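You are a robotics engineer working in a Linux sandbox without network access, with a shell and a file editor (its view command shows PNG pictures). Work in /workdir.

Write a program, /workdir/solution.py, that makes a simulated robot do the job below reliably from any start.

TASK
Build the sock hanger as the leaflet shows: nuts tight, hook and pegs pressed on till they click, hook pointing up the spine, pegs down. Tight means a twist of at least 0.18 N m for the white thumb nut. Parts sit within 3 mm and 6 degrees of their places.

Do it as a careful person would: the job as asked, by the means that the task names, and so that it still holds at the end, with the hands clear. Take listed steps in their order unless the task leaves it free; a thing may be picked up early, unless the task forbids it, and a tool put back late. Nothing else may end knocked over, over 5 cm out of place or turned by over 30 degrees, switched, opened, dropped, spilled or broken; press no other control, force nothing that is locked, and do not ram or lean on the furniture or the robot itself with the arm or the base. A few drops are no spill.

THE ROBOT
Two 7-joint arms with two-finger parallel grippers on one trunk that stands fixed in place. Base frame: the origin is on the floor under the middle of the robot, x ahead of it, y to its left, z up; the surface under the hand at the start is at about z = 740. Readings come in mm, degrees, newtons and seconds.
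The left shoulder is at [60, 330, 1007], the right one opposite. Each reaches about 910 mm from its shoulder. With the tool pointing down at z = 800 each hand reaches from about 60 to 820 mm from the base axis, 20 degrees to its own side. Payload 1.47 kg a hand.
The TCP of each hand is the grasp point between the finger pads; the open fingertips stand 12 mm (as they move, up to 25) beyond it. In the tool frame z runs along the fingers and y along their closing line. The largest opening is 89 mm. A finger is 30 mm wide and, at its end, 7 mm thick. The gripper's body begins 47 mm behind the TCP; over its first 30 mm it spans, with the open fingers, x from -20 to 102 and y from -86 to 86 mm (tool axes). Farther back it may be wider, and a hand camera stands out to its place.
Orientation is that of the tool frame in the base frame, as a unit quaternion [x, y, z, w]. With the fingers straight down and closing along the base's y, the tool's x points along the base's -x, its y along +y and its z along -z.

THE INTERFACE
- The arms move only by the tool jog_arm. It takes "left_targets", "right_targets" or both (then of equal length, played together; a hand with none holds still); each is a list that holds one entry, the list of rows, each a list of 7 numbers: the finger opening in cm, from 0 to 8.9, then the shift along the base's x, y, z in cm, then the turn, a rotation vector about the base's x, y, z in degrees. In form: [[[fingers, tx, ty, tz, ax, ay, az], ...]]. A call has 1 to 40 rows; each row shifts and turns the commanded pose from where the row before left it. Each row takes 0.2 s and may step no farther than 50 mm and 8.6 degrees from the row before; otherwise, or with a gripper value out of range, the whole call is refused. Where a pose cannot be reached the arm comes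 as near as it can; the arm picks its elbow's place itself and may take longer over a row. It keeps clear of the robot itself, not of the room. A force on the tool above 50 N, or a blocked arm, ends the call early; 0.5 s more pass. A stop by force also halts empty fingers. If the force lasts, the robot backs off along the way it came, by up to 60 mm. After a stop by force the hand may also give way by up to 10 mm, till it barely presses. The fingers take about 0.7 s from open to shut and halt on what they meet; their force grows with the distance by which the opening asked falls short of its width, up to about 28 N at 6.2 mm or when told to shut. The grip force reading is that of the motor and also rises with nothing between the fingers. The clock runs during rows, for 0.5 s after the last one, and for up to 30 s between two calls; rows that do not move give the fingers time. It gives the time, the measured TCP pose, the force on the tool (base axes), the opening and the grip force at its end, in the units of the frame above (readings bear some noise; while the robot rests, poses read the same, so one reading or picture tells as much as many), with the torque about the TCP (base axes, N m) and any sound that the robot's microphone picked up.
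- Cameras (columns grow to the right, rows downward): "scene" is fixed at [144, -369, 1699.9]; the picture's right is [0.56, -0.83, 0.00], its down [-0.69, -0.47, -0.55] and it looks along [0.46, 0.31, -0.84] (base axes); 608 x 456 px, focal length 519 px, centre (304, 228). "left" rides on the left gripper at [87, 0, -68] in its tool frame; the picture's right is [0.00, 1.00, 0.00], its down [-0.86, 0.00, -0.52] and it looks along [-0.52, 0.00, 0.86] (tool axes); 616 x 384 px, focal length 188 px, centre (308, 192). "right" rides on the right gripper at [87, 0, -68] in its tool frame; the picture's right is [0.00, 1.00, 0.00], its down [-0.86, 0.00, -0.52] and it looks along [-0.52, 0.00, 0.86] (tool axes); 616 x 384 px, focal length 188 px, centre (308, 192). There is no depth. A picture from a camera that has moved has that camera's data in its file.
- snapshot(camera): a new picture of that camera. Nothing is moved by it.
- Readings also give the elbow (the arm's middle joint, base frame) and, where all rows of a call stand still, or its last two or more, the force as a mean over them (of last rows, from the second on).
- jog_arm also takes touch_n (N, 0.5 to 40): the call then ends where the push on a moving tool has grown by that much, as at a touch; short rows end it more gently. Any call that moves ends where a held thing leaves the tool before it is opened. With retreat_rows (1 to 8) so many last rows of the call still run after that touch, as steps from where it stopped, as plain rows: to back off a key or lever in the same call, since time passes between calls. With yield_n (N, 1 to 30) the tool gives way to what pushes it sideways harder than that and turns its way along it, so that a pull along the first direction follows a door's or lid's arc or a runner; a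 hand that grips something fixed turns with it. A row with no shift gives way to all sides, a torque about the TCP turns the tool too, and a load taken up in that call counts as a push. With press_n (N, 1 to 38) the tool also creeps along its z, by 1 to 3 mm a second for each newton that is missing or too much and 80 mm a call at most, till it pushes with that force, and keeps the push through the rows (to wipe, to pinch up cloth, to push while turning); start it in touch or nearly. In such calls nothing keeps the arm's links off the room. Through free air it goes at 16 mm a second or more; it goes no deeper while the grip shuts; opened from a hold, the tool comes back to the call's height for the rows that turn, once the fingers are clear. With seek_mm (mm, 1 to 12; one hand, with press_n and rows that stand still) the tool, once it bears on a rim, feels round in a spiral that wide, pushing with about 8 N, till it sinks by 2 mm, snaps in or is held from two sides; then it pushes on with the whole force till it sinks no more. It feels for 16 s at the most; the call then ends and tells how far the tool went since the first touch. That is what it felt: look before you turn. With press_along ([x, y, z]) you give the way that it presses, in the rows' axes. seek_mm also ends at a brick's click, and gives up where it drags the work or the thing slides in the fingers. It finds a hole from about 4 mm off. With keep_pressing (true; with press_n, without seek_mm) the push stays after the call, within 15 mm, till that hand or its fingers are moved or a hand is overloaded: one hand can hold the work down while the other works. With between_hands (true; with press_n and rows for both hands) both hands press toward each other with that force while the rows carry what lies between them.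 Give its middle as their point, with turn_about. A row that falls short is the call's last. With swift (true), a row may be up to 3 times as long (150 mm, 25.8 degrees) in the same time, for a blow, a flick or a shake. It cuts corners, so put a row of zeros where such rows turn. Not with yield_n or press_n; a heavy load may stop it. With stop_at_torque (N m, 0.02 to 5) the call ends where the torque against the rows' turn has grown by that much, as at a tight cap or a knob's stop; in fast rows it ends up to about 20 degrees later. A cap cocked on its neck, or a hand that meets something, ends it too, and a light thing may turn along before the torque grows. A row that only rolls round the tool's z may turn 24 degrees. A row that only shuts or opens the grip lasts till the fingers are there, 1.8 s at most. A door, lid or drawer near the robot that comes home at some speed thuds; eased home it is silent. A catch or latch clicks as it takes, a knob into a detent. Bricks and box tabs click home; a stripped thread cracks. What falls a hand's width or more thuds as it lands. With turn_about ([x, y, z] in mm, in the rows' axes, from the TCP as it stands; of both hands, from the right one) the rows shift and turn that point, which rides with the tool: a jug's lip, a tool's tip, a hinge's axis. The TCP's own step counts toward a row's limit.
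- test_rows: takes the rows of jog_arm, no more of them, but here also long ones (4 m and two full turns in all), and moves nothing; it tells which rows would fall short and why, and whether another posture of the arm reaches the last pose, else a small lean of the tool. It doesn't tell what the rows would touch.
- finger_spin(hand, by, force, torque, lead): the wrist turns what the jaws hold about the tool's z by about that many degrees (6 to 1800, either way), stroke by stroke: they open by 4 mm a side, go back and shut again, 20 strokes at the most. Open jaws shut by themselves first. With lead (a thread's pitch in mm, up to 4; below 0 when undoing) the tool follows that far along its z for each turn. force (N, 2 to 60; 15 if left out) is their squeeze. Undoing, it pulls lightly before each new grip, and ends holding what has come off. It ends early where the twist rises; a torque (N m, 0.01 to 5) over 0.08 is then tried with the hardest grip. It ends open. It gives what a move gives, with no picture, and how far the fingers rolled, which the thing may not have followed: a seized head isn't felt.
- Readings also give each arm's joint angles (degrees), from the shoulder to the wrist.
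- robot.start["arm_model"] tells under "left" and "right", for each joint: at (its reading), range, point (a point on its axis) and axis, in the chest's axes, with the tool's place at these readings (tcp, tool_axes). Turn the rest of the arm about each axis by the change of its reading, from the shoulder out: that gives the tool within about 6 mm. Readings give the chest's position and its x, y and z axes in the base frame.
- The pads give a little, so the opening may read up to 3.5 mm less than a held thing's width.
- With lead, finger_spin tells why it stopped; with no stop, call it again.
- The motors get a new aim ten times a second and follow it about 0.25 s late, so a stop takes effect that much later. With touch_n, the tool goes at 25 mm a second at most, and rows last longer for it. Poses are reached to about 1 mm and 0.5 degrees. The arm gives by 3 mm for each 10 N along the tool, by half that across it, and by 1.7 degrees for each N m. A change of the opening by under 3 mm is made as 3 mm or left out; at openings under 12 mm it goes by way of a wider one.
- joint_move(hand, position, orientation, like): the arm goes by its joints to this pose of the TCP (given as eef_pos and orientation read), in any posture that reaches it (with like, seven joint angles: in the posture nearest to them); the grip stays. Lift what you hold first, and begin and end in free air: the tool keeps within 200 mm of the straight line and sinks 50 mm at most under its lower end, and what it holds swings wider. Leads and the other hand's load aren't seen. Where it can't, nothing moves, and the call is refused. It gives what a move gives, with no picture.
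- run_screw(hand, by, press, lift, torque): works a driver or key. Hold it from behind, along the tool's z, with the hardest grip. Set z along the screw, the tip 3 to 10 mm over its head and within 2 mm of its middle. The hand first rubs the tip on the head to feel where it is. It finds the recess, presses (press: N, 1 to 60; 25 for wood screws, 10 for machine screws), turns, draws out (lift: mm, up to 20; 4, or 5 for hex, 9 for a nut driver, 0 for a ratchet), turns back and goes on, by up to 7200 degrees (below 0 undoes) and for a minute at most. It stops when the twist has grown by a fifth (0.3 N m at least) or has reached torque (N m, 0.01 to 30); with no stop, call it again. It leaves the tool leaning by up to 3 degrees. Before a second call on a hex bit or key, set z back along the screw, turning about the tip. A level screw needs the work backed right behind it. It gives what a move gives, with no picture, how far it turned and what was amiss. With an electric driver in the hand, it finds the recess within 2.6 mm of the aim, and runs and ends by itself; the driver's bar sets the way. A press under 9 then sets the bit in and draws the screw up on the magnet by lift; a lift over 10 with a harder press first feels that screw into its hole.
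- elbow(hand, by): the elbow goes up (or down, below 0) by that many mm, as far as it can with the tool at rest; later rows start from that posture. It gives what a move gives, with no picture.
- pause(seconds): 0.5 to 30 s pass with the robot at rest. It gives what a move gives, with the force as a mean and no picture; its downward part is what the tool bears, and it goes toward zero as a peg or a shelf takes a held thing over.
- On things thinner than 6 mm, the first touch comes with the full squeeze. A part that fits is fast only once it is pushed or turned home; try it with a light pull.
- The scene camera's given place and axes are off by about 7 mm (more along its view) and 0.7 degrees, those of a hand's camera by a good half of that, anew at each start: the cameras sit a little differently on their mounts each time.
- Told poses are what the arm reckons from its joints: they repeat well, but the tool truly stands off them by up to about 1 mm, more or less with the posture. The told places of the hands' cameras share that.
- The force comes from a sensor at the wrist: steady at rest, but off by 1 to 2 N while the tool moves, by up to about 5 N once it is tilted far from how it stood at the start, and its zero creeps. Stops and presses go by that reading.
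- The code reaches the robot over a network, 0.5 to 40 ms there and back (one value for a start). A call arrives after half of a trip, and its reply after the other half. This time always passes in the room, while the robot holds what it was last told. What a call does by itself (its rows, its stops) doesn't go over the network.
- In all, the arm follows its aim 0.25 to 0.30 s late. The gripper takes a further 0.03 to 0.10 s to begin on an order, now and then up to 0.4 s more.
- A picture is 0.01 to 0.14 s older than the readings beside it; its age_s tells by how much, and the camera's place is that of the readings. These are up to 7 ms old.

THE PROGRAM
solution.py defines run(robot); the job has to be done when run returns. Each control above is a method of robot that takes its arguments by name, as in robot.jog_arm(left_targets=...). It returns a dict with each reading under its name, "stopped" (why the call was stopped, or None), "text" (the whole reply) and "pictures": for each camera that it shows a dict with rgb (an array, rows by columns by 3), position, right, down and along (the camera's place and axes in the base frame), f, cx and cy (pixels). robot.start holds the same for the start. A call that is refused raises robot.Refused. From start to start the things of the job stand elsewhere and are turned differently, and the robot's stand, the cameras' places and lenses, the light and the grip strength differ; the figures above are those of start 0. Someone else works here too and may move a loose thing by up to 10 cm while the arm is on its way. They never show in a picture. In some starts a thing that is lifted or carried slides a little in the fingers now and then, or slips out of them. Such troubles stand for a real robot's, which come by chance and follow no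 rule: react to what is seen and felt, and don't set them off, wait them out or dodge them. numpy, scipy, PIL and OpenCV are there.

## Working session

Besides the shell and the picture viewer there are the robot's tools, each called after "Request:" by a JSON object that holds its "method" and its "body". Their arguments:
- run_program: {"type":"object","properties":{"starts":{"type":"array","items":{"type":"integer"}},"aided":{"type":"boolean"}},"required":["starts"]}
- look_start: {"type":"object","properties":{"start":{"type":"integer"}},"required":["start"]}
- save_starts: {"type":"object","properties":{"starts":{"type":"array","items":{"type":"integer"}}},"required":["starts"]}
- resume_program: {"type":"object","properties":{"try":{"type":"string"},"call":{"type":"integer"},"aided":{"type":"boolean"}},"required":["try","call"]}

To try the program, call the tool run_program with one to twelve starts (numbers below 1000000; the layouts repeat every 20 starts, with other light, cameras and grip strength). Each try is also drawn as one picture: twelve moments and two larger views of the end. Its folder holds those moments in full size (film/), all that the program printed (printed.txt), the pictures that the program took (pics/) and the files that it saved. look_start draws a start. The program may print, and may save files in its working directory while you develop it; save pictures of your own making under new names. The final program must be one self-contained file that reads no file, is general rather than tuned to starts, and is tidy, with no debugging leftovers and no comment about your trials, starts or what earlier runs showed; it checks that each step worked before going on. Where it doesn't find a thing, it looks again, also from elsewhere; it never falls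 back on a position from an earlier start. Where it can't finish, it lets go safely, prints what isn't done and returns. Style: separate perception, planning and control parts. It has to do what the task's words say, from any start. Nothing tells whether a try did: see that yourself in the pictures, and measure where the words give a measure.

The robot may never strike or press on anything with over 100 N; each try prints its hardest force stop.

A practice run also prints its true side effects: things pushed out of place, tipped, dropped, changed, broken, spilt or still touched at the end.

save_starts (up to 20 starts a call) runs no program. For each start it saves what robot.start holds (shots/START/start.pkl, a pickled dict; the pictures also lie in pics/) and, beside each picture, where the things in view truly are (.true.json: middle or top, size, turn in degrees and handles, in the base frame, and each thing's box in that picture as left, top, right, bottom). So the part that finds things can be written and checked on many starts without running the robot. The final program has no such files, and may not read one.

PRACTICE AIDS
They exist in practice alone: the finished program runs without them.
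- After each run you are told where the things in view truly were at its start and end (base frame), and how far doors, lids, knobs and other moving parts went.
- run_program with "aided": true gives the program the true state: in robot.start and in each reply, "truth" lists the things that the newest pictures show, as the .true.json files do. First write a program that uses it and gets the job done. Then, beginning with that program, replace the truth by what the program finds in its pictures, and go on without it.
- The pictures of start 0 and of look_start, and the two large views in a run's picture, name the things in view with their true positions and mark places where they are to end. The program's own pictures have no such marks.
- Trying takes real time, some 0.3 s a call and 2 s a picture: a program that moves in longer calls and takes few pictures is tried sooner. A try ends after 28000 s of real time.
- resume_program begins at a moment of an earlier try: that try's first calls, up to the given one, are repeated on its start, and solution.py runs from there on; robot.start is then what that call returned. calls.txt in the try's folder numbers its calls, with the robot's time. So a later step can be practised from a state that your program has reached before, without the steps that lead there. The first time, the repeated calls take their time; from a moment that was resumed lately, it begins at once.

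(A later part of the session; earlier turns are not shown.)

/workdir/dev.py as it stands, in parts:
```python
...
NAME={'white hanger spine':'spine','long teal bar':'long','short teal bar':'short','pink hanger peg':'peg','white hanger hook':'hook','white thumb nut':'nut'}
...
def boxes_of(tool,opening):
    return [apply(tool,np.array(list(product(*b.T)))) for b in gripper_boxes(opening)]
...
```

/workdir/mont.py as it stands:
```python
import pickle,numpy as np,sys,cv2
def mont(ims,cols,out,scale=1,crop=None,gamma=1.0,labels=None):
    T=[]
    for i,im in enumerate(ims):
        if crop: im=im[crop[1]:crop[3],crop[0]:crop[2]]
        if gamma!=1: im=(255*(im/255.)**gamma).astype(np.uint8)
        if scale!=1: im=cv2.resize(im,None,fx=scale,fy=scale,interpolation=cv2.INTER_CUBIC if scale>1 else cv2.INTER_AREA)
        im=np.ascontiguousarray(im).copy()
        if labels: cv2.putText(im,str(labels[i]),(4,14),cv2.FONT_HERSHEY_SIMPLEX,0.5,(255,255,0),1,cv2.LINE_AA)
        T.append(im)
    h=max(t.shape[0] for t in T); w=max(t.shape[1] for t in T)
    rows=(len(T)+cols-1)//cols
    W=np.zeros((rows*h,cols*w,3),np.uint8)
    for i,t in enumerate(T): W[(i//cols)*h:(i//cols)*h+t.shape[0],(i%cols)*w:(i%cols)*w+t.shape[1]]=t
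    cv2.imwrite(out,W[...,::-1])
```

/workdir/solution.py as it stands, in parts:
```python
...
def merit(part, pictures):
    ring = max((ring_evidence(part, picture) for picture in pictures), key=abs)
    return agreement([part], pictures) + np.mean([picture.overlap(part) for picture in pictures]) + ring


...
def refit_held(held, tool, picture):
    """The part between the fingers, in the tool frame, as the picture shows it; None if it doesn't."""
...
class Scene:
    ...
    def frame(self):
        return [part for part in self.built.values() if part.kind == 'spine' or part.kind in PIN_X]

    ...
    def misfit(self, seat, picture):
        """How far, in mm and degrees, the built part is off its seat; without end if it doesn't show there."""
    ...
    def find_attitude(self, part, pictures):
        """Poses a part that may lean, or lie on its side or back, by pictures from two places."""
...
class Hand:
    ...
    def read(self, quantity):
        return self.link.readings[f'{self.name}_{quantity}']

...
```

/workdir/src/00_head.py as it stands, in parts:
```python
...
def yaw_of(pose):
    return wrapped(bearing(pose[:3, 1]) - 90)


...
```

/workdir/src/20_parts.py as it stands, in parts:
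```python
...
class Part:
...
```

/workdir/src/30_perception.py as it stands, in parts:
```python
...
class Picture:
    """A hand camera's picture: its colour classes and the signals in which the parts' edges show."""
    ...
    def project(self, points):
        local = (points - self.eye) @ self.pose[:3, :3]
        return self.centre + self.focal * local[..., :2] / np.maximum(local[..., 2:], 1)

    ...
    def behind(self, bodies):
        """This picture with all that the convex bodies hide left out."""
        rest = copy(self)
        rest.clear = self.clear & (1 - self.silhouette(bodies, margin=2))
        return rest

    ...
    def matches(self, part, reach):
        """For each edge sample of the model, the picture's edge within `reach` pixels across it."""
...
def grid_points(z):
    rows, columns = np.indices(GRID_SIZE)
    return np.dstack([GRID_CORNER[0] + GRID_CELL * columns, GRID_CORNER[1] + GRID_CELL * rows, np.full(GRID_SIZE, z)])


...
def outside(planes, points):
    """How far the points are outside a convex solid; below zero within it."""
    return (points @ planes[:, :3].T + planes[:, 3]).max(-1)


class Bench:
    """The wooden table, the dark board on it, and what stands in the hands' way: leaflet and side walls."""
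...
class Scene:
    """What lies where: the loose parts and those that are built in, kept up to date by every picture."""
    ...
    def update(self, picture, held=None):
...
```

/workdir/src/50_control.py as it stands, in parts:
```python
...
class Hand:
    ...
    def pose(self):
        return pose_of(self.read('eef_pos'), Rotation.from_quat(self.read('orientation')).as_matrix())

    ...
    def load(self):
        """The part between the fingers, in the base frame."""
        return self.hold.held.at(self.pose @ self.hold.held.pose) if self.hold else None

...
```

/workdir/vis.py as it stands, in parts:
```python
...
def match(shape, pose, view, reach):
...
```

Request:
{"method": "run_program", "body": {"starts": [0,3], "aided": true}}

```text
start 0: the program ran to its end; ended at 1182 s after 568 calls; force stops 0; side effects: none; picture: runs/015_start0/film.png
truly, at the start (base frame, mm): white hanger spine middle [680.0, 2.0, 763.0], turned -13.0 degrees; short teal bar middle [693.0, 455.0, 756.0], turned 148.0 degrees; long teal bar middle [653.0, 326.0, 757.0], turned -2.0 degrees; white thumb nut middle [679.0, 144.0, 759.0], turned 124.0 degrees; pink hanger peg middle [767.0, -69.0, 756.0], turned 58.0 degrees; pink hanger peg middle [627.0, -310.0, 756.0], turned 63.0 degrees; pink hanger peg middle [623.0, -400.0, 746.0], turned 80.0 degrees; pink hanger peg middle [734.0, -345.0, 746.0], turned 106.0 degrees; white thumb nut middle [537.0, 191.0, 759.0], turned -104.0 degrees; pink hanger peg middle [639.0, -121.0, 756.0], turned 84.0 degrees; pink hanger peg middle [743.0, -279.0, 756.0], turned -84.0 degrees; pink hanger peg middle [450.0, -156.0, 746.0], turned 8.0 degrees; pink hanger peg middle [545.0, -303.0, 756.0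], turned -30.0 degrees; pink hanger peg middle [524.0, -125.0, 756.0], turned -34.0 degrees; pink hanger peg middle [523.0, -218.0, 756.0], turned -54.0 degrees; white hanger hook middle [490.0, 125.0, 758.0], turned -79.0 degrees
truly, at the end (base frame, mm): white hanger spine middle [607.0, -11.0, 764.0], turned -92.0 degrees; short teal bar middle [627.0, -11.0, 757.0], turned -92.0 degrees; long teal bar middle [539.0, -8.0, 757.0], turned -90.0 degrees; white thumb nut middle [545.0, -8.0, 773.0], turned -8.0 degrees; pink hanger peg middle [768.0, -68.0, 756.0], turned 58.0 degrees; pink hanger peg middle [504.0, 77.0, 756.0], turned -91.0 degrees; pink hanger peg middle [504.0, -44.0, 756.0], turned -89.0 degrees; pink hanger peg middle [505.0, -93.0, 756.0], turned -90.0 degrees; white thumb nut middle [633.0, -12.0, 773.0], turned -115.0 degrees; pink hanger peg middle [596.0, 94.0, 756.0], turned -93.0 degrees; pink hanger peg middle [504.0, 126.0, 756.0], turned -89.0 degrees; pink hanger peg middle [504.0, 28.0, 756.0], turned -90.0 degrees; pink hanger peg middle [588.0, -113.0, 756.0], turned -93.0 degrees; pink hanger peg middle [594.0, 38.0, 756.0], turned -93.0 degrees; pink hanger peg middle [590.0, -58.0, 756.0], turned -93.0 degrees; white hanger hook middle [708.0, -14.0, 758.0], turned -91.0 degrees
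short bar: the fingers did not close on the part
nut of the long bar: there is no free way
peg 2 of the long bar: the fingers did not close on the part
peg 4 of the long bar: the fingers did not close on the part
peg 4 of the long bar: the fingers did not close on the part
peg 6 of the long bar: no hand can get hold of the part
peg 6 of the long bar: no hand can get hold of the part
peg 6 of the long bar: no hand can get hold of the part
Not done: peg 6 of the long bar
t 1182.3 cpu 76

start 3: the program ran to its end; ended at 526 s after 229 calls; force stops 0; side effects: hanger nut0 is still touched; picture: runs/015_start3/film.png
truly, at the start (base frame, mm): white hanger spine middle [622.0, -5.0, 763.0], turned 75.0 degrees; short teal bar middle [590.0, 442.0, 757.0], turned -147.0 degrees; long teal bar middle [565.0, 332.0, 757.0], turned 0.0 degrees; white thumb nut middle [389.0, 216.0, 749.0], turned -135.0 degrees; pink hanger peg middle [633.0, -116.0, 756.0], turned -105.0 degrees; pink hanger peg middle [451.0, -366.0, 746.0], turned -161.0 degrees; pink hanger peg middle [703.0, -151.0, 756.0], turned -166.0 degrees; pink hanger peg middle [591.0, -301.0, 756.0], turned -125.0 degrees; white thumb nut middle [512.0, 183.0, 759.0], turned 70.0 degrees; pink hanger peg middle [414.0, -122.0, 756.0], turned -10.0 degrees; pink hanger peg middle [468.0, -271.0, 756.0], turned -93.0 degrees; pink hanger peg middle [650.0, -241.0, 756.0], turned -96.0 degrees; pink hanger peg middle [421.0, -235.0, 756.0], turned 84.0 degrees; pink hanger peg middle [514.0, -129.0, 756.0], turned -100.0 degrees; pink hanger peg middle [700.0, -377.0, 746.0], turned -110.0 degrees; white hanger hook middle [662.0, 89.0, 758.0], turned -114.0 degrees
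truly, at the end (base frame, mm): white hanger spine middle [547.0, -5.0, 764.0], turned -95.0 degrees; short teal bar middle [567.0, -7.0, 757.0], turned -95.0 degrees; long teal bar middle [479.0, 1.0, 757.0], turned -94.0 degrees; white thumb nut middle [330.0, -330.0, 980.0], turned 154.0 degrees; pink hanger peg middle [631.0, -164.0, 756.0], turned -106.0 degrees; pink hanger peg middle [451.0, -366.0, 746.0], turned -161.0 degrees; pink hanger peg middle [703.0, -151.0, 756.0], turned -166.0 degrees; pink hanger peg middle [592.0, -301.0, 756.0], turned -124.0 degrees; white thumb nut middle [485.0, 0.0, 773.0], turned -1.0 degrees; pink hanger peg middle [414.0, -122.0, 756.0], turned -10.0 degrees; pink hanger peg middle [468.0, -271.0, 756.0], turned -93.0 degrees; pink hanger peg middle [650.0, -242.0, 756.0], turned -96.0 degrees; pink hanger peg middle [421.0, -235.0, 756.0], turned 84.0 degrees; pink hanger peg middle [525.0, -179.0, 756.0], turned -75.0 degrees; pink hanger peg middle [700.0, -377.0, 746.0], turned -110.0 degrees; white hanger hook middle [662.0, 89.0, 758.0], turned -114.0 degrees
short bar: the fingers did not close on the part
long bar: the fingers did not close on the part
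nut of the short bar: the seat is not to be seen or not free
nut of the short bar: the seat is not to be seen or not free
nut of the short bar: the seat is not to be seen or not free
Not done: nut of the short bar, hook, peg 1 of the short bar, peg 2 of the short bar, peg 3 of the short bar, peg 4 of the short bar, peg 1 of the long bar, peg 2 of the long bar, peg 3 of the long bar, peg 4 of the long bar, peg 5 of the long bar, peg 6 of the long bar
t 526.2 cpu 56
```

```bash
cd /workdir; ls runs | tail -3; sed -n '/> build (spine/,/> build (nut of the short/p' runs/015_start0/trace.txt | cut -c1-170 | head -150
```

```text
014_start6
015_start0
015_start3
```

```bash
cd /workdir && ls runs/015_start0; grep -n '>' runs/015_start0/trace.txt | grep -v -- '->' | head -5 | cut -c1-150; awk '/> build/{n++} n>=1 && n<=3' runs/015_start0/trace.txt | cut -c1-175 | head -120
```

```text
calls.txt
film
film.png
pics
printed.txt
shots.pkl
solution.py
trace.txt
1:    0.0 > prepare ()
24:   29.3   scene  +<long [651,325,757] y-1 t0> err[-1.8,-0.9,-0.0,0.6]tt0 +<hook [491,124,758] y-78 t0> err[0.9,-1.0,-0.1,0.5]tt0
25:   29.3   scene  +<peg [640,-123,756] y-92 t0> err[1.4,-1.6,-0.0,-175.5]tt0 +<peg [526,-124,756] y-33 t0> err[1.8,0.7,0.0,1.1]tt0 +<peg [452,-157,7
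26:   29.3   scene  +<peg [771,-76,746] y59 t0> err[3.7,-6.6,-10.0,1.1]tt0 +<short [690,457,747] y153 t0> err[-2.5,2.1,-9.0,4.5]tt5
27:   29.3   scene  +<peg [734,-349,746] y106 t0> err[-0.1,-3.6,-0.0,-0.1]tt0 +<peg [627,-313,756] y63 t0> err[-0.1,-3.4,0.0,-0.5]tt0 +<peg [622,-404,
   80.0 > build ( spine)
   80.0   = next_part ( spine [604.0,-12.0,750.3,-89.7] ) -> (<spine [680,2,764] y-13 t0> [604.0,-12.0,750.3,-89.7]) 
   80.0   > take ( <spine [680,2,764] y-13 t0> [604.0,-12.0,750.3,-89.7])
   93.4     #44 jog_arm left 16  [329.1,330.5,1000.0] F [-0.2,0.1,0.0] w 0.0    
   94.6     #45 elbow left 0 {'by': 100} [329.5,330.1,999.8] F [0.1,0.0,0.1] w 0.0    
   95.4     #46 elbow left 0 {'by': 100} [329.4,330.1,999.8] F [0.0,0.3,0.0] w 0.0    
   99.0     #47 jog_arm right 15  [676.1,-15.2,823.0] F [-0.2,0.1,-0.3] w 34.7    
   99.0     #48 picture 16 right
   99.0     > examine ( <spine [680,2,764] y-13 t0> )
   99.0     < examine  -> None <spine [680,2,764] y-13 t0> err[-0.1,0.1,0.8,0.1]tt0 agr0.70
   99.0     > grasp (right <hold right g0 [675.9,-15.4,776.4]f77p0 c-0.2 fits>)
  100.6       #49 jog_arm right 2  [675.7,-15.7,798.5] F [-0.2,0.3,0.1] w 34.7    
  102.3         #50 jog_arm right 6 {'touch_n': 4} [675.7,-15.2,776.9] F [-0.2,0.0,-0.1] w 34.7    
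  102.3       = feel_toward (right [675.9,-15.4,776.4]f77p0) -> 0.49 
  103.2       #51 jog_arm right 1  [675.7,-15.2,776.9] F [-0.1,0.1,-0.1] w 22.0    
  104.3       #52 jog_arm right 3  [675.7,-15.3,822.7] F [-0.3,0.0,-0.4] w 22.0    
  104.3     < grasp  -> None 
  104.3   < take  -> right 
  104.3   > put_in ( right spine)
  107.4     #53 jog_arm right 13  [585.4,-12.1,822.3] F [-0.1,-0.1,-0.5] w 22.0    
  107.4     > set_down (right [586.2,-12.1,776.9]f0p0)
  108.5       #54 jog_arm right 2  [586.3,-12.0,784.1] F [-0.2,0.1,-0.4] w 22.0    
  110.4         #55 jog_arm right 7 {'touch_n': 2.5} [587.3,-12.2,777.0] F [-0.3,0.0,-0.1] w 22.0  stopped in row 7 (right hand): the force on the tool changed by as much as w
  110.4       = feel_toward (right [586.2,-12.1,773.9]f0p0) -> 3.10 
  110.4     < set_down  -> 0.10 
  111.3     #56 jog_arm right 1  [587.3,-12.3,777.0] F [-0.3,0.0,-0.3] w 34.7    
  112.2     #57 jog_arm right 2  [587.0,-11.8,801.8] F [-0.1,0.0,0.4] w 34.7    
  112.2   < put_in  -> None 
  112.2   #58 picture 17 right
  112.2   scene  frame[-0.5,-0.6,0.1] err[-0.4,-0.7,0.8,0.3]tt0 play[]
  112.2 < build  -> None 
  112.2 > build ( short bar)
  112.2   = next_part ( short bar [604.0,-12.0,750.3,-89.7] ) -> (<peg [639,-120,756] y84 t0> None) 
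  112.2   > take ( <peg [639,-120,756] y84 t0> None)
  114.7     #59 jog_arm right 8  [656.2,-123.0,822.7] F [-0.2,0.1,-0.2] w 24.8    
  114.7     #60 picture 18 right
  114.7     scene  +<peg [768,-62,746] y60 t0> err[0.7,6.6,-9.7,2.0]tt0
  114.7     > examine ( <peg [639,-120,756] y84 t0> )
  114.7     < examine  -> None <peg [639,-121,756] y84 t0> err[-0.3,0.3,0.3,0.2]tt0 agr0.69
  114.7     > grasp (right <hold right g2 [656.9,-122.6,777.1]f-6p0 c5.9 relay>)
  116.1       #61 jog_arm right 2  [657.7,-121.8,799.0] F [0.0,0.0,-0.1] w 24.8    
  117.8         #62 jog_arm right 6 {'touch_n': 4} [656.5,-122.9,775.9] F [-0.2,0.1,-0.1] w 24.8    
  117.8       = feel_toward (right [656.9,-122.6,777.1]f-6p0) -> -1.16 
  118.7       #63 jog_arm right 1  [656.6,-122.8,776.1] F [-0.2,0.0,-0.2] w 15.2    
  119.6       #64 jog_arm right 1  [656.6,-122.8,776.1] F [-0.3,0.0,-0.1] w 25.1    
  119.6     ! grasp the fingers did not close on the part
  119.6   ! take the fingers did not close on the part
  119.6 ! build the fingers did not close on the part
  119.6 > recover ()
  120.7   #65 jog_arm right 3  [656.3,-122.2,822.6] F [-0.3,-0.1,-0.2] w 25.1    
  120.7   #66 picture 19 right
  120.7 < recover  -> None 
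  120.7 > build ( short bar)
  120.7   = next_part ( short bar [604.0,-12.0,750.3,-89.7] ) -> (<peg [639,-121,756] y84 t0> None) 
  120.7   > take ( <peg [639,-121,756] y84 t0> None)
  122.1     #67 jog_arm right 2  [666.3,-124.2,822.8] F [-0.1,-0.1,-0.1] w 25.1    
  122.1     #68 picture 20 right
  122.1     > examine ( <peg [639,-121,756] y84 t0> )
  122.1     < examine  -> None <peg [639,-121,756] y84 t0> err[-0.3,-0.4,0.3,0.1]tt0 agr0.70
  122.1     > grasp (right <hold right g2 [665.9,-124.2,777.1]f-6p0 c6.4 relay>)
  123.6       #69 jog_arm right 2  [665.9,-124.4,799.0] F [-0.1,0.0,-0.3] w 25.1    
  125.3         #70 jog_arm right 6 {'touch_n': 4} [666.4,-124.3,776.2] F [-0.1,-0.1,-0.4] w 25.1    
  125.3       = feel_toward (right [665.9,-124.2,777.1]f-6p0) -> -0.86 
  126.2       #71 jog_arm right 1  [666.5,-124.3,777.3] F [-0.1,-0.1,-0.1] w 13.3    
  127.4       #72 jog_arm right 3  [665.8,-124.6,823.1] F [-0.3,0.0,-0.1] w 13.3    
  127.4     < grasp  -> None 
  127.4   < take  -> right 
  127.4   > lay_down ( right [638.83,-121.42,755.95])
  127.4     = resting_place ( <peg [638,-122,803] y84 t0> <hold right g2 [665.9,-124.2,777.1]f-6p0 c6.4 relay> [604.0,-12.0,750.3,-89.7] [638.83,-121.42,755.95]) -> [655.4,-18
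  132.0     #73 jog_arm right 20  [656.1,-183.3,821.6] F [-0.2,-0.1,-0.2] w 13.3    
  132.0     > set_down (right [655.4,-184.6,776.2]f-135p0)
  132.9       #74 jog_arm right 2  [655.3,-185.2,782.3] F [-0.1,0.1,-0.5] w 13.3    
  134.9         #75 jog_arm right 7 {'touch_n': 2.5} [654.7,-184.4,777.2] F [-0.4,0.0,0.1] w 13.3  stopped in row 7 (right hand): the force on the tool changed by as much as w
  134.9       = feel_toward (right [655.4,-184.6,773.2]f-135p0) -> 4.00 
  134.9     < set_down  -> 1.00 
  135.8     #76 jog_arm right 1  [654.6,-184.4,777.1] F [-0.3,-0.1,-0.1] w 24.8    
  136.9     #77 jog_arm right 3  [655.3,-184.1,823.5] F [-0.4,0.0,-0.2] w 24.8    
  136.9   < lay_down  -> None 
  136.9   = next_part ( short bar [604.0,-12.0,750.3,-89.7] ) -> (<short [693,457,747] y150 t0> [631.6,-12.5,750.3,-89.7]) 
  136.9   > take ( <short [693,457,747] y150 t0> [631.6,-12.5,750.3,-89.7])
  141.4     #78 jog_arm right 20  [330.5,-330.8,1000.0] F [-0.3,0.0,-0.3] w 0.0    
  142.3     #79 elbow right 0 {'by': 100} [330.2,-330.4,1000.0] F [-0.5,-0.1,-0.4] w 0.0    
  143.3     #80 elbow right 0 {'by': 100} [330.3,-330.4,1000.0] F [-0.4,0.1,-0.2] w 0.0    
  146.4     #81 jog_arm left 13  [690.3,450.8,821.6] F [-0.1,0.1,-0.2] w 30.7    
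  146.4     #82 picture 21 left
  146.4     > examine ( <short [692,453,747] y149 t0> )
  146.4       > look_at ( [692.31,453.33,747.35] )
  149.3         #83 jog_arm left 10  [627.4,503.0,825.0] F [-0.1,0.0,0.3] w 0.0    
  149.3         #84 picture 22 left
  149.3       < look_at  ->  
  149.3       > look_at ( [692.31,453.33,747.35] )
  153.2         #85 jog_arm left 15  [623.0,495.0,825.0] F [-0.2,0.2,0.5] w 0.0    
  153.2         #86 picture 23 left
  153.2       < look_at  ->  
  153.2       = find_attitude ( <short [692,453,755] y148 t14> (  )) -> True merit1.11
  153.2     < examine  -> None <short [692,453,755] y148 t14> err[-0.6,-2.2,-1.4,0.1]tt5 agr0.32
  158.3     #87 jog_arm left 10  [689.1,449.7,828.7] F [0.0,-0.1,0.2] w 31.9    
  158.3     #88 picture 24 left
  158.3     > examine ( <short [692,453,755] y148 t14> )
  158.3     < examine  -> None <short [692,453,755] y148 t14> err[-1.0,-1.9,-1.4,-0.0]tt5 agr0.32
  158.3     > grasp (left <hold left g0 [689.3,449.1,782.2]f-32p0 c6.3 relay>)
  159.5       #89 jog_arm left 2  [689.3,449.1,803.6] F [0.1,0.0,-0.4] w 31.9    
  161.3         #90 jog_arm left 6 {'touch_n': 4} [689.5,448.7,782.2] F [-0.1,0.0,0.3] w 31.9    
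  161.3       = feel_toward (left [689.3,449.1,782.2]f-32p0) -> -0.04 
  162.2       #91 jog_arm left 1  [689.5,449.1,782.4] F [0.0,0.4,-0.1] w 18.0    
  163.3       #92 jog_arm left 3  [689.3,449.2,828.8] F [0.2,0.0,-0.3] w 18.0    
  163.3     < grasp  -> None 
  163.3   < take  -> left 
  163.3   > lay_down ( left [631.63,-12.51,750.35])
  163.3     = resting_place ( <short [692,454,803] y148 t2> <hold left g0 [689.3,449.1,782.2]f-32p0 c6.3 relay> [604.0,-12.0,750.3,-89.7] [631.63,-12.51,750.35]) -> [616.1,249
  166.0     #93 jog_arm left 10  [616.7,249.3,829.0] F [0.3,-0.2,-0.1] w 18.0    
  166.0     > set_down (left [616.1,249.0,783.6]f0p-2)
  166.9       #94 jog_arm left 2  [615.4,248.3,790.9] F [0.1,0.1,-0.2] w 18.0    
  168.2         #95 jog_arm left 7 {'touch_n': 2.5} [616.3,248.8,788.0] F [-0.3,-0.1,-0.2] w 18.0  stopped in row 4 (left hand): the force on the tool changed by as much as wa
  168.2       = feel_toward (left [616.1,249.0,780.6]f0p-2) -> 7.42 
  168.2     < set_down  -> 4.42 
  169.1     #96 jog_arm left 1  [616.3,248.8,788.0] F [-0.2,-0.1,-0.1] w 32.5    
  170.2     #97 jog_arm left 3  [615.8,249.0,834.1] F [-0.3,0.2,-0.2] w 32.5    
  170.2   < lay_down  -> None 
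  170.2   = next_part ( short bar [604.0,-12.0,750.3,-89.7] ) -> (<short [615,255,757] y-180 t0> [631.6,-12.5,750.3,-89.7]) 
```

```bash
cd /workdir && cat > summ.py <<'EOF'
import sys,re
def summ(d):
    L=open(d+'/trace.txt').read().split('\n'); cur=None; out=[]; inclick=False; lastF=0
    for l in L:
        t=l[:7].strip(); s=l[8:].strip()
        if s.startswith('> build'):
            if cur: out.append(cur)
            cur=f"{float(t):.0f} {s[10:-1].replace(' of the ',' ').replace(' bar','')}:"
        if cur is None: continue
        if m:=re.match(r'> grasp \((\w)\w+ <hold \w+ (g\d+) .*f(-?\d+)p(-?\d+) .* (\w+)>',s): cur+=f" {m[1].upper()}{m[2]}"+(f"p{m[4]}" if m[4]!='0' else '')+('~' if m[5]=='relay' else '')
        elif m:=re.match(r'= find_attitude.*t(\d+)>.*merit(.*)',s): cur+=f" att{m[1]}/{m[2]}"
        elif m:=re.match(r'= refit_held.* d(\[.*?\]) tilt(\S+) agr(\S+)',s): cur+=f" d{m[1]}t{m[2]}a{m[3][1:]}"
        elif 'seek_mm' in s: cur+=' SEEK'
        elif m:=re.match(r'= misfit.*-> \((.*)\)',s): cur+=f" mf({m[1]})"
        elif 'CLICK' in s: cur+=' click@'+re.search(r'F \[.*?,.*?,(.*?)\]',s)[1]
        elif 'finger_spin' in s: cur+=' spin'+s.split()[-1]
        elif s.startswith('! build'): cur+=' !!'+s[8:70]
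        elif s.startswith('> search_for'): cur+=' SEARCH'
        elif m:=re.match(r'scene.* frame(\[.*?\])',s):
            v=eval(m[1])
            if max(map(abs,v))>2: cur+=' fr'+m[1]
    if cur: out.append(cur)
    return out
if __name__=='__main__':
    for d in sys.argv[1:]: print(d); print('\n'.join(summ(d)))
EOF
python3 summ.py runs/015_start0 runs/015_start3; tail -1 runs/015_start0/calls.txt; ls -l --time-style=full-iso runs/015_start0/solution.py runs/015_start0/trace.txt runs/015_start0/film.png runs/015_start0/pics/000_left.png
```

```text
runs/015_start0
80 spine: Rg0
112 short: Rg2~ !!the fingers did not close on the part
121 short: Rg2~ att14/1.11 Lg0~ Lg0 d[0.3,-0.7,0.8]t0.3a.74 SEEK mf(1.35 0.23)
190 long: Rg2~ Lg1~ Lg0 d[2.3,1.0,-0.0]t0.4a.77 SEEK mf(1.69 0.12)
253 nut long: Lg0 SEEK !!there is no free way
304 nut long: spin1080.0 spin900.0 spin183.0
482 nut short: Lg4 spin1080.0 spin890.0 spin184.0
671 hook: Lg0 d[1.0,1.4,0.1]t0.1a.64 fr[3.6,1.7,-1.1] SEEK fr[0.1,2.3,-1.0] mf(1.39 0.50) click@30.8
723 peg 1 short: Rg0 d[0.5,-0.2,-0.1]t0.4a.58 mf(1.32 0.44) click@26.2
756 peg 2 short: Rg0 d[0.9,0.4,-0.1]t0.4a.56 mf(1.48 0.13) click@34.4
782 peg 3 short: Rg0 d[0.2,0.1,-0.0]t0.2a.56 mf(1.45 0.32) click@32.8
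808 peg 4 short: Rg0 d[0.4,0.8,0.0]t0.5a.51 SEEK mf(1.18 1.04) click@35.8
852 peg 1 long: Rg0 d[-0.2,-0.0,-0.3]t0.5a.55 mf(1.59 0.70) click@23.5
878 peg 2 long: Rg2~ !!the fingers did not close on the part
899 peg 2 long: Rg2~ Rg0 d[0.4,-0.0,-0.1]t0.3a.57 mf(1.38 0.50) click@33.4
943 peg 3 long: att1/1.74 Rg1p15~ Rg0 d[0.4,0.2,0.0]t0.1a.50 SEEK mf(1.43 0.14) click@18.6
996 peg 4 long: Rg2~ !!the fingers did not close on the part
1005 peg 4 long: Rg2~ !!the fingers did not close on the part
1012 peg 4 long: Rg0~ Rg0 d[1.1,0.1,-0.3]t0.9a.54 mf(1.71 0.45) click@20.4
1055 peg 5 long: att0/1.78 Rg1p-15~ Rg0 d[-0.4,0.0,-0.4]t0.5a.54 mf(1.16 0.55) click@31.2
1109 peg 6 long: att36/1.12 att14/1.07 !!no hand can get hold of the part
1154 peg 6 long: att32/1.12 !!no hand can get hold of the part
1177 peg 6 long: !!no hand can get hold of the part
runs/015_start3
81 spine: Rg0
116 short: Rg2~ !!the fingers did not close on the part
125 short: Rg2~ att2/1.49 Lg0 d[0.6,-0.5,0.4]t0.4a.66 SEEK d[0.3,0.3,-0.0]t0.7a.66 mf(0.99 0.47)
182 long: Rg2~ !!the fingers did not close on the part
197 long: Rg2~ Lg0 d[-0.3,-0.0,1.0]t0.4a.64 fr[-2.1,0.3,-0.5] SEEK mf(2.38 0.67)
236 nut long: Lg9 SEEK spin1080.0 spin910.0 spin134.0
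431 nut short: SEARCH Lg11 !!the seat is not to be seen or not free
476 nut short: Rg10 !!the seat is not to be seen or not free
506 nut short: Rg1 !!the seat is not to be seen or not free
568 1182.3 s elbow
-rw-r--r-- 1 agent agent 1366164 1970-01-01 00:00:00.000000000 +0000 runs/015_start0/film.png
-rw-r--r-- 1 agent agent  274720 1970-01-01 00:00:00.000000000 +0000 runs/015_start0/pics/000_left.png
-rw-r--r-- 1 agent agent   98398 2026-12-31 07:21:48.461844684 +0000 runs/015_start0/solution.py
-rw-r--r-- 1 agent agent   91835 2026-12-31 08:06:44.266095667 +0000 runs/015_start0/trace.txt
```

View /workdir/runs/015_start0/film.png

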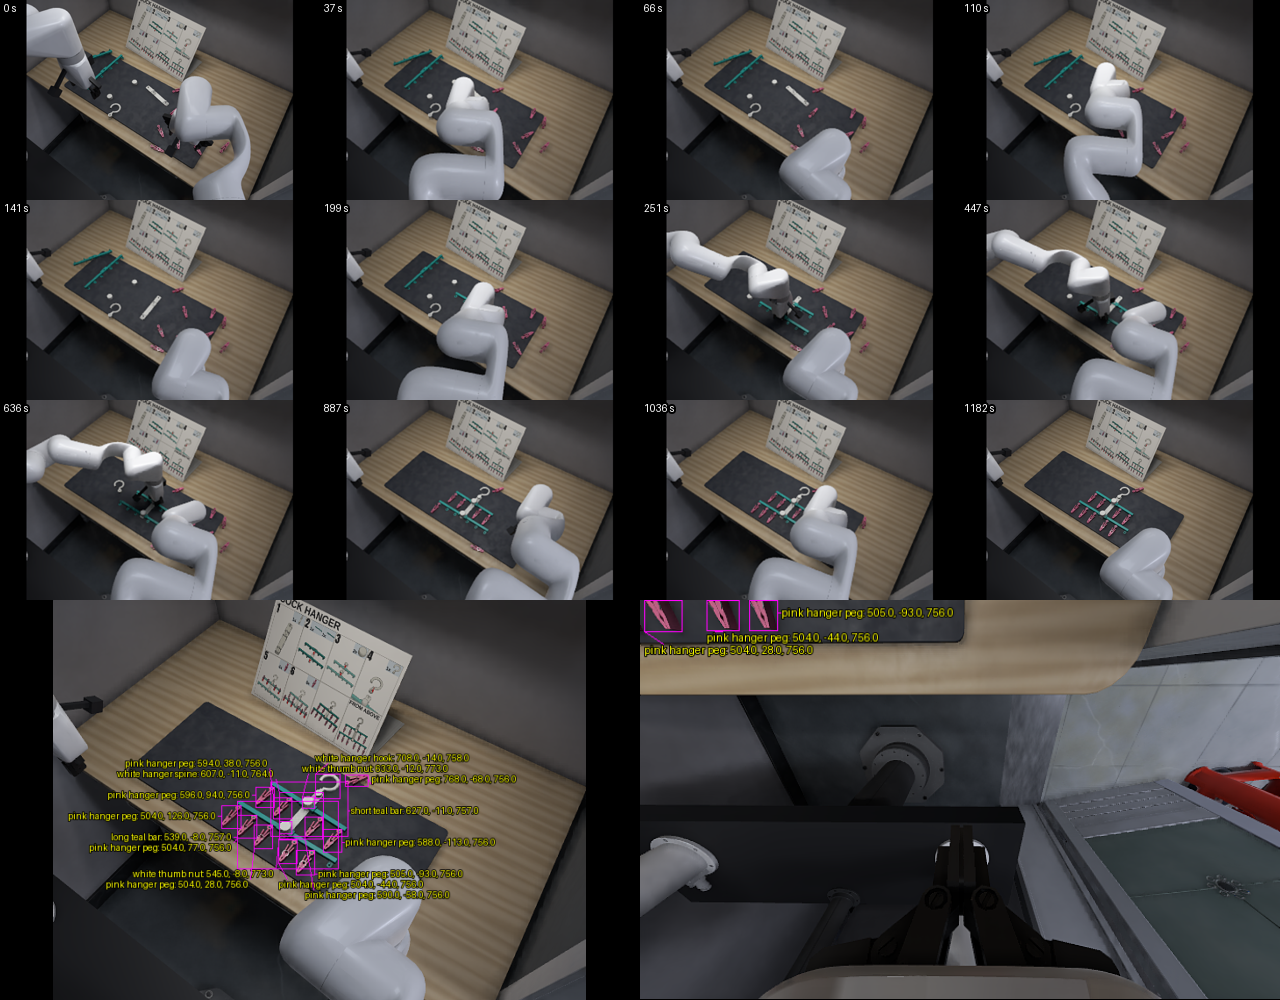

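```bash
cd /workdir && ls runs/015_start0/pics | sed -n '1,12p' | tr '\n' ' '; ls runs/015_start0/pics/*.png | wc -l; cat >> dev.py <<'EOF'
class Replay:
    def __init__(s,d):
        s.d=d if d.startswith('runs') else sorted(glob.glob(f'runs/*{d}'))[-1]; s.S=pickle.load(open(s.d+'/shots.pkl','rb'))
        s.F=[f for f in sorted(glob.glob(s.d+'/pics/*.png')) if '/000_' not in f]
        assert len(s.F)==len(s.S),(len(s.F),len(s.S))
    def rgb(s,i): return cv2.imread(s.F[i])[...,::-1]
    def pic(s,i,mount=None):
        l=s.S[i]
        if mount is None: mount=next(x['mount'] for x in s.S[::-1] if x['hand']==l['hand'])
        return Picture(dict(l['shot'],rgb=s.rgb(i)),mount).behind(boxes_of(l['tool'],l['opening'])[:8])
    def scene(s,i):
        l=s.S[i]; b=Bench.__new__(Bench); vars(b).update(l['bench']); sc=Scene(b); sc.play=dict(l['play'])
        sc.loose=[Part(*q) for q in l['loose']]; sc.built={a:Part(*q) for a,q in l['built'].items()}
        return sc
    def held(s,i):
        l=s.S[i]; return l['held'] and Part(l['held'][0],l['tool']@l['held'][1])
    def truth(s,i): return [t for t in s.S[i]['truth'] if t['name'] in NAME]
EOF
awk '/> build \( nut of the short/{n++} n==1' runs/015_start3/trace.txt | grep -v jog_arm | cut -c1-200 | head -40; grep -n "nut \[" runs/015_start3/trace.txt | grep scene | cut -c1-260 | head
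```

```text
000_left.json 000_left.png 000_right.json 000_right.png 000_scene.json 000_scene.png 008_left.json 008_left.png 010_left.json 010_left.png 013_left.json 013_left.png 109
  431.2 > build ( nut of the short bar)
  431.2   > search_for ( nut)
  435.5     #174 elbow left 0 {'by': 100} [329.8,329.5,999.8] F [0.1,0.5,0.0] w 0.0    
  440.2     #176 elbow right 0 {'by': 100} [419.8,-329.2,991.5] F [0.4,0.3,-0.4] w 0.0    
  440.2     #177 picture 39 right
  442.8     #179 picture 40 right
  445.3     #181 picture 41 right
  447.8     #183 picture 42 right
  451.4     #185 elbow right 0 {'by': 100} [330.5,-329.8,999.8] F [0.0,0.1,-0.2] w 0.0    
  453.4     #187 picture 43 left
  453.4     scene  +<nut [389,218,749] y1 t0> err[-0.3,1.5,0.1,0.0]tt0
  453.4   < search_for  -> None 
  453.4   = next_part ( nut of the short bar [556.0,0.0,750.1,-90.3] ) -> (<nut [389,218,749] y1 t0> [582.2,0.4,764.1,-91.1]) 
  453.4   > take ( <nut [389,218,749] y1 t0> [582.2,0.4,764.1,-91.1])
  458.0     #189 picture 44 left
  458.0     > examine ( <nut [389,215,749] y179 t0> )
  458.0     < examine  -> None <nut [388,215,749] y179 t0> err[-0.5,-1.1,0.1,0.0]tt0 agr0.48
  458.0     > grasp (left <hold left g11 [388.5,214.9,775.9]f-106p0 c-0.6 fits>)
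  461.1       = feel_toward (left [388.5,214.9,775.9]f-106p0) -> -0.26 
  463.2     < grasp  -> None 
  463.2   < take  -> left 
  463.2   > put_in ( left nut of the short bar)
  463.2     > line_up ( left nut of the short bar)
  466.7       #195 picture 45 left
  466.7       = locate_seat ( nut of the short bar ) -> None 
  466.7     ! line_up the seat is not to be seen or not free
  466.7   ! put_in the seat is not to be seen or not free
  466.7 ! build the seat is not to be seen or not free
  466.7 > recover ()
  466.7   > lay_down ( left [581.24,-0.69,799.85])
  466.7     = resting_place ( <nut [581,-1,800] y-108 t0> <hold left g11 [388.5,214.9,775.9]f-106p0 c-0.6 fits> [556.0,0.0,750.1,-90.3] [581.24,-0.69,799.85]) -> [645.0,-75.0,785.6]f-60p0 
  470.5     > set_down (left [645.0,-75.0,785.6]f-60p0)
  473.6       = feel_toward (left [645.0,-75.0,782.6]f-60p0) -> 3.08 
  473.6     < set_down  -> 0.08 
  475.7   < lay_down  -> None 
  475.7   #201 picture 46 left
  475.7 < recover  -> None 
24:   29.9   scene  +<long [572,327,757] y-1 t0> err[7.1,-5.0,0.0,-0.7]tt0 +<short [600,438,757] y-148 t0> err[9.6,-4.1,0.0,-0.7]tt0 +<nut [392,210,749] y2 t0> err[3.1,-6.3,-0.0,0.0]tt0
25:   29.9   scene  +<peg [638,-131,756] y67 t0> err[4.7,-14.7,-0.0,171.8]tt0 +<peg [519,-141,756] y-99 t0> err[4.9,-11.8,0.0,1.4]tt0 +<peg [415,-131,756] y-11 t0> err[1.4,-9.2,0.0,-0.6]tt0 +<hook [674,81,758] y-115 t0> err[11.8,-7.9,-0.1,-1.3]tt0 +<spine [632
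34:   42.3   scene  +<long [572,327,757] y-1 t0> err[7.1,-5.0,0.1,-0.7]tt0 +<short [600,438,757] y-148 t0> err[9.6,-4.2,0.1,-0.7]tt0 +<nut [392,210,749] y2 t0> err[3.1,-6.2,0.1,0.0]tt0
35:   42.3   scene  +<peg [638,-131,756] y67 t0> err[4.7,-14.6,0.1,171.8]tt0 +<peg [519,-141,756] y-99 t0> err[4.9,-11.7,0.1,1.4]tt0 +<peg [415,-131,756] y-11 t0> err[1.4,-9.1,0.1,-0.6]tt0 +<hook [674,81,758] y-115 t0> err[11.6,-7.9,0.0,-1.0]tt0 +<spine [632,-
63:   81.0   scene  +<long [564,333,757] y-0 t0> err[-0.8,0.6,0.1,-0.3]tt0 +<short [590,442,757] y-147 t0> err[-0.1,-0.3,0.1,-0.5]tt0 +<hook [659,92,758] y-114 t0> err[-3.2,2.6,0.0,0.1]tt0 +<nut [511,184,759] y-1 t0> err[-1.2,1.4,0.1,0.0]tt0
64:   81.0   scene  +<peg [629,-117,756] y67 t0> err[-4.2,-1.0,0.1,171.9]tt0 +<peg [513,-127,756] y-101 t0> err[-1.3,2.0,0.1,-1.4]tt0 +<peg [411,-127,746] y-10 t0> err[-3.1,-5.1,-9.9,0.0]tt0 +<spine [620,-4,764] y75 t0> err[-2.2,1.1,0.6,-0.5]tt0 +<nut [390,217
340:  278.1     scene  -<nut [390,217,749] y2 t0>
372:  453.4     scene  +<nut [389,218,749] y1 t0> err[-0.3,1.5,0.1,0.0]tt0
```

```bash
cd /workdir && awk '/> tighten/{n++} n==1' runs/015_start0/trace.txt | cut -c1-170 | head -12;  awk '/> tighten/{n++} n==2' runs/015_start0/trace.txt | cut -c1-170 | head -26; awk '/> build \( peg 6/{n++} n==1' runs/015_start0/trace.txt | grep -v 'jog_arm\|look_at' | cut -c1-200 | head -24
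```

```text
  295.1   > tighten ( nut of the long bar)
  300.0     #169 jog_arm left 13  [330.8,330.0,1000.0] F [0.5,-0.1,0.1] w 0.0    
  300.9     #170 elbow left 0 {'by': 100} [330.8,329.9,1000.0] F [0.4,-0.1,0.0] w 0.0    
  304.0     #171 jog_arm right 13  [541.3,-15.3,830.0] F [-0.2,0.0,-0.1] w 41.5    
  304.0     #172 picture 36 right
  304.0     scene  frame[0.1,0.1,-0.2] err[-1.1,0.0,0.8,-0.2]tt0 play[0.5,0.4]
  304.0   ! tighten there is no free way
  304.0 ! build there is no free way
  304.0 > recover ()
  304.0   #173 picture 37 right
  304.0 < recover  -> None 
  304.0 > build ( nut of the long bar)
  307.9   > tighten ( nut of the long bar)
  311.3     #176 jog_arm right 11  [329.5,-329.7,1000.0] F [-0.2,-0.1,-0.3] w 0.0    
  312.1     #177 elbow right 0 {'by': 100} [329.6,-329.7,1000.0] F [-0.3,0.0,-0.2] w 0.0    
  315.2     #178 jog_arm left 13  [542.4,-14.6,830.0] F [0.6,0.0,0.3] w 41.5    
  315.2     #179 picture 39 left
  315.2     scene  frame[-1.0,-0.2,0.3] err[-0.5,-0.7,0.8,0.0]tt0 play[0.9,0.4]
  319.2     #180 jog_arm right 15  [541.8,-150.2,836.5] F [0.4,0.2,-0.5] w 0.0    
  319.2     > hold_down (right [542.6,-150.5,790.7]f-90p-25)
  320.2       #181 jog_arm right 2  [543.0,-149.7,796.8] F [0.5,0.3,-0.5] w 0.0    
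  321.7       #182 jog_arm right 5 {'press_n': 10, 'keep_pressing': True} [544.7,-145.2,790.4] F [-1.7,-2.5,10.4] w 0.0    
  321.7     < hold_down  -> None 
  321.7     #183 picture 40 left
  321.7     = locate_seat ( nut of the long bar ) -> [542.3,-15.3,764.3,-89.7] 
  324.6     #184 jog_arm left 2  [542.1,-16.0,817.9] F [0.8,-0.4,0.1] w 41.5    
  326.1       #185 jog_arm left 5 {'touch_n': 4} [542.2,-14.8,799.7] F [0.5,-0.1,0.3] w 41.5    
  326.1     = feel_toward (left [542.3,-15.3,799.9]f-36p0) -> -0.22 
  326.1     > screw_down (left)
  387.8       #186 finger_spin left 0 {'by': 1080, 'force': 15, 'torque': 0.25, 'lead': 1.25} [544.8,-14.7,795.9] F [0.7,-0.6,0.1] w 40.9    1080.0
  447.1       #187 finger_spin left 0 {'by': 1080, 'force': 15, 'torque': 0.25, 'lead': 1.25} [544.3,-12.6,793.0] F [0.4,-0.2,0.0] w 40.9    900.0
  478.5       #188 finger_spin left 0 {'by': 1080, 'force': 15, 'torque': 0.25, 'lead': 1.25} [544.9,-12.7,793.1] F [0.3,-0.1,0.2] w 40.9  the twist at the wrist rose to 
  478.5     < screw_down  -> 2163.00 
  479.6     #189 jog_arm left 3  [545.2,-12.7,839.4] F [0.8,0.1,0.0] w 40.9    
  480.7     #190 jog_arm right 3  [542.7,-144.0,830.7] F [0.6,0.0,-0.8] w 0.0    
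  481.6     #191 jog_arm right 2  [545.8,-143.7,836.9] F [0.5,0.0,-0.8] w 0.0    
  481.6   < tighten  -> None 
  481.6 < build  -> None 
 1108.7 > build ( peg 6 of the long bar)
 1108.7   = next_part ( peg 6 of the long bar [604.0,-12.0,750.3,-89.7] ) -> (<peg [772,-52,746] y57 t0> [531.6,-141.4,750.3,-89.6]) 
 1108.7   > take ( <peg [772,-52,746] y57 t0> [531.6,-141.4,750.3,-89.6])
 1111.1       #531 picture 94 right
 1111.1     > examine ( <peg [767,-70,746] y57 t0> )
 1115.5         #533 elbow right 0 {'by': 100} [330.1,-330.2,999.5] F [0.2,-0.7,-0.6] w 0.0    
 1119.2         #535 picture 95 left
 1123.7         #537 elbow left 0 {'by': 100} [330.0,330.4,1000.4] F [0.5,-0.7,0.7] w 0.0    
 1127.1         #539 picture 96 right
 1127.1       = find_attitude ( <peg [766,-70,752] y56 t36> (  )) -> True merit1.12
 1127.1     < examine  -> None <peg [766,-70,752] y56 t36> err[-2.4,-1.8,-3.9,-2.4]tt0 agr0.34
 1134.8     #542 elbow right 0 {'by': 100} [764.2,-73.9,821.2] F [1.6,-0.7,-0.4] w 77.5    
 1134.8     #543 picture 97 right
 1134.8     > examine ( <peg [766,-70,752] y56 t36> )
 1134.8     < examine  -> None <peg [766,-69,752] y56 t36> err[-2.1,-0.9,-3.9,-2.5]tt0 agr0.35
 1134.8   < take  -> None 
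 1134.8   = next_part ( peg 6 of the long bar [604.0,-12.0,750.3,-89.7] ) -> (<peg [766,-68,746] y58 t0> [531.6,-141.4,750.3,-89.6]) 
 1134.8   > take ( <peg [766,-68,746] y58 t0> [531.6,-141.4,750.3,-89.6])
 1137.7       #545 picture 98 right
 1137.7     > examine ( <peg [766,-69,746] y57 t0> )
 1142.3         #547 elbow right 0 {'by': 100} [330.1,-330.7,998.9] F [0.2,-0.6,-0.7] w 0.0    
 1143.1         #548 elbow right 0 {'by': 100} [330.1,-330.7,999.1] F [0.2,-0.8,-0.7] w 0.0    
 1146.6         #550 picture 99 left
 1151.2         #552 elbow left 0 {'by': 100} [329.7,329.9,999.2] F [0.2,-0.7,0.7] w 0.0    
```

```bash
cd /workdir && cat > t7.py <<'EOF'
from dev import *
R=Replay('015_start0'); ims=[]
sc=R.scene(94); print(sc.bench.board, outside(sc.bench.board,np.array([768,-68,750.])))
for i in (94,95,96):
    p=R.pic(i); rgb=R.rgb(i).copy(); b=sc.bench
    cells=grid_points(750).reshape(-1,3); e=cells[np.abs(outside(b.board,cells))<1.0]
    for u in p.project(e).round().astype(int):
        if 0<=u[0]<616 and 0<=u[1]<384: rgb[u[1],u[0]]=(0,255,0)
    ims.append(rgb)
R=Replay('015_start3'); sc=R.scene(45); p=R.pic(45); rgb=R.rgb(45).copy()
for q in sc.frame:
    m=p.matches(q,1.5)
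    for u in m.pixels.round().astype(int): rgb[u[1],u[0]]=(255,0,0)
ims.append(rgb)
print(R.truth(45)[:4], [(k,q.pose[:3,3],yaw_of(q.pose)) for k,q in sc.built.items()])
mont(ims,2,'v/a.png',gamma=.8)
EOF
python3 t7.py | cut -c1-900
```

```text
[[   0.     -1.      0.   -332.7 ]
 [   1.      0.      0.   -763.88]
 [  -1.     -0.      0.    460.81]
 [  -0.      1.      0.   -438.66]] 3.814113889526311
[{'name': 'white hanger spine', 'centre': [547.0, -5.0, 764.0], 'size': [22.0, 156.0, 27.0], 'yaw': -95.0, 'tilt': 0, 'foot_top_z': [750.0, 777.0]}, {'name': 'short teal bar', 'centre': [567.0, -7.0, 757.0], 'size': [228.0, 30.0, 14.0], 'yaw': -95.0, 'tilt': 0, 'foot_top_z': [750.0, 764.0]}, {'name': 'long teal bar', 'centre': [479.0, 1.0, 757.0], 'size': [288.0, 30.0, 14.0], 'yaw': -94.0, 'tilt': 0, 'foot_top_z': [750.0, 764.0]}, {'name': 'white thumb nut', 'centre': [581.0, 0.0, 800.0], 'size': [28.0, 27.0, 18.0], 'yaw': -61.0, 'tilt': 1, 'foot_top_z': [791.0, 809.0]}] [('spine', array([555.22,   0.91, 750.15]), -91.08431926290793), ('short bar', array([582.22,   0.4 , 750.15]), -91.05020655290146), ('long bar', array([492.23,   2.1 , 750.15]), -91.08431926290793), ('nut of the long bar', array([492.23,   2.1 , 764.15]), -91.08431926290793)]
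```

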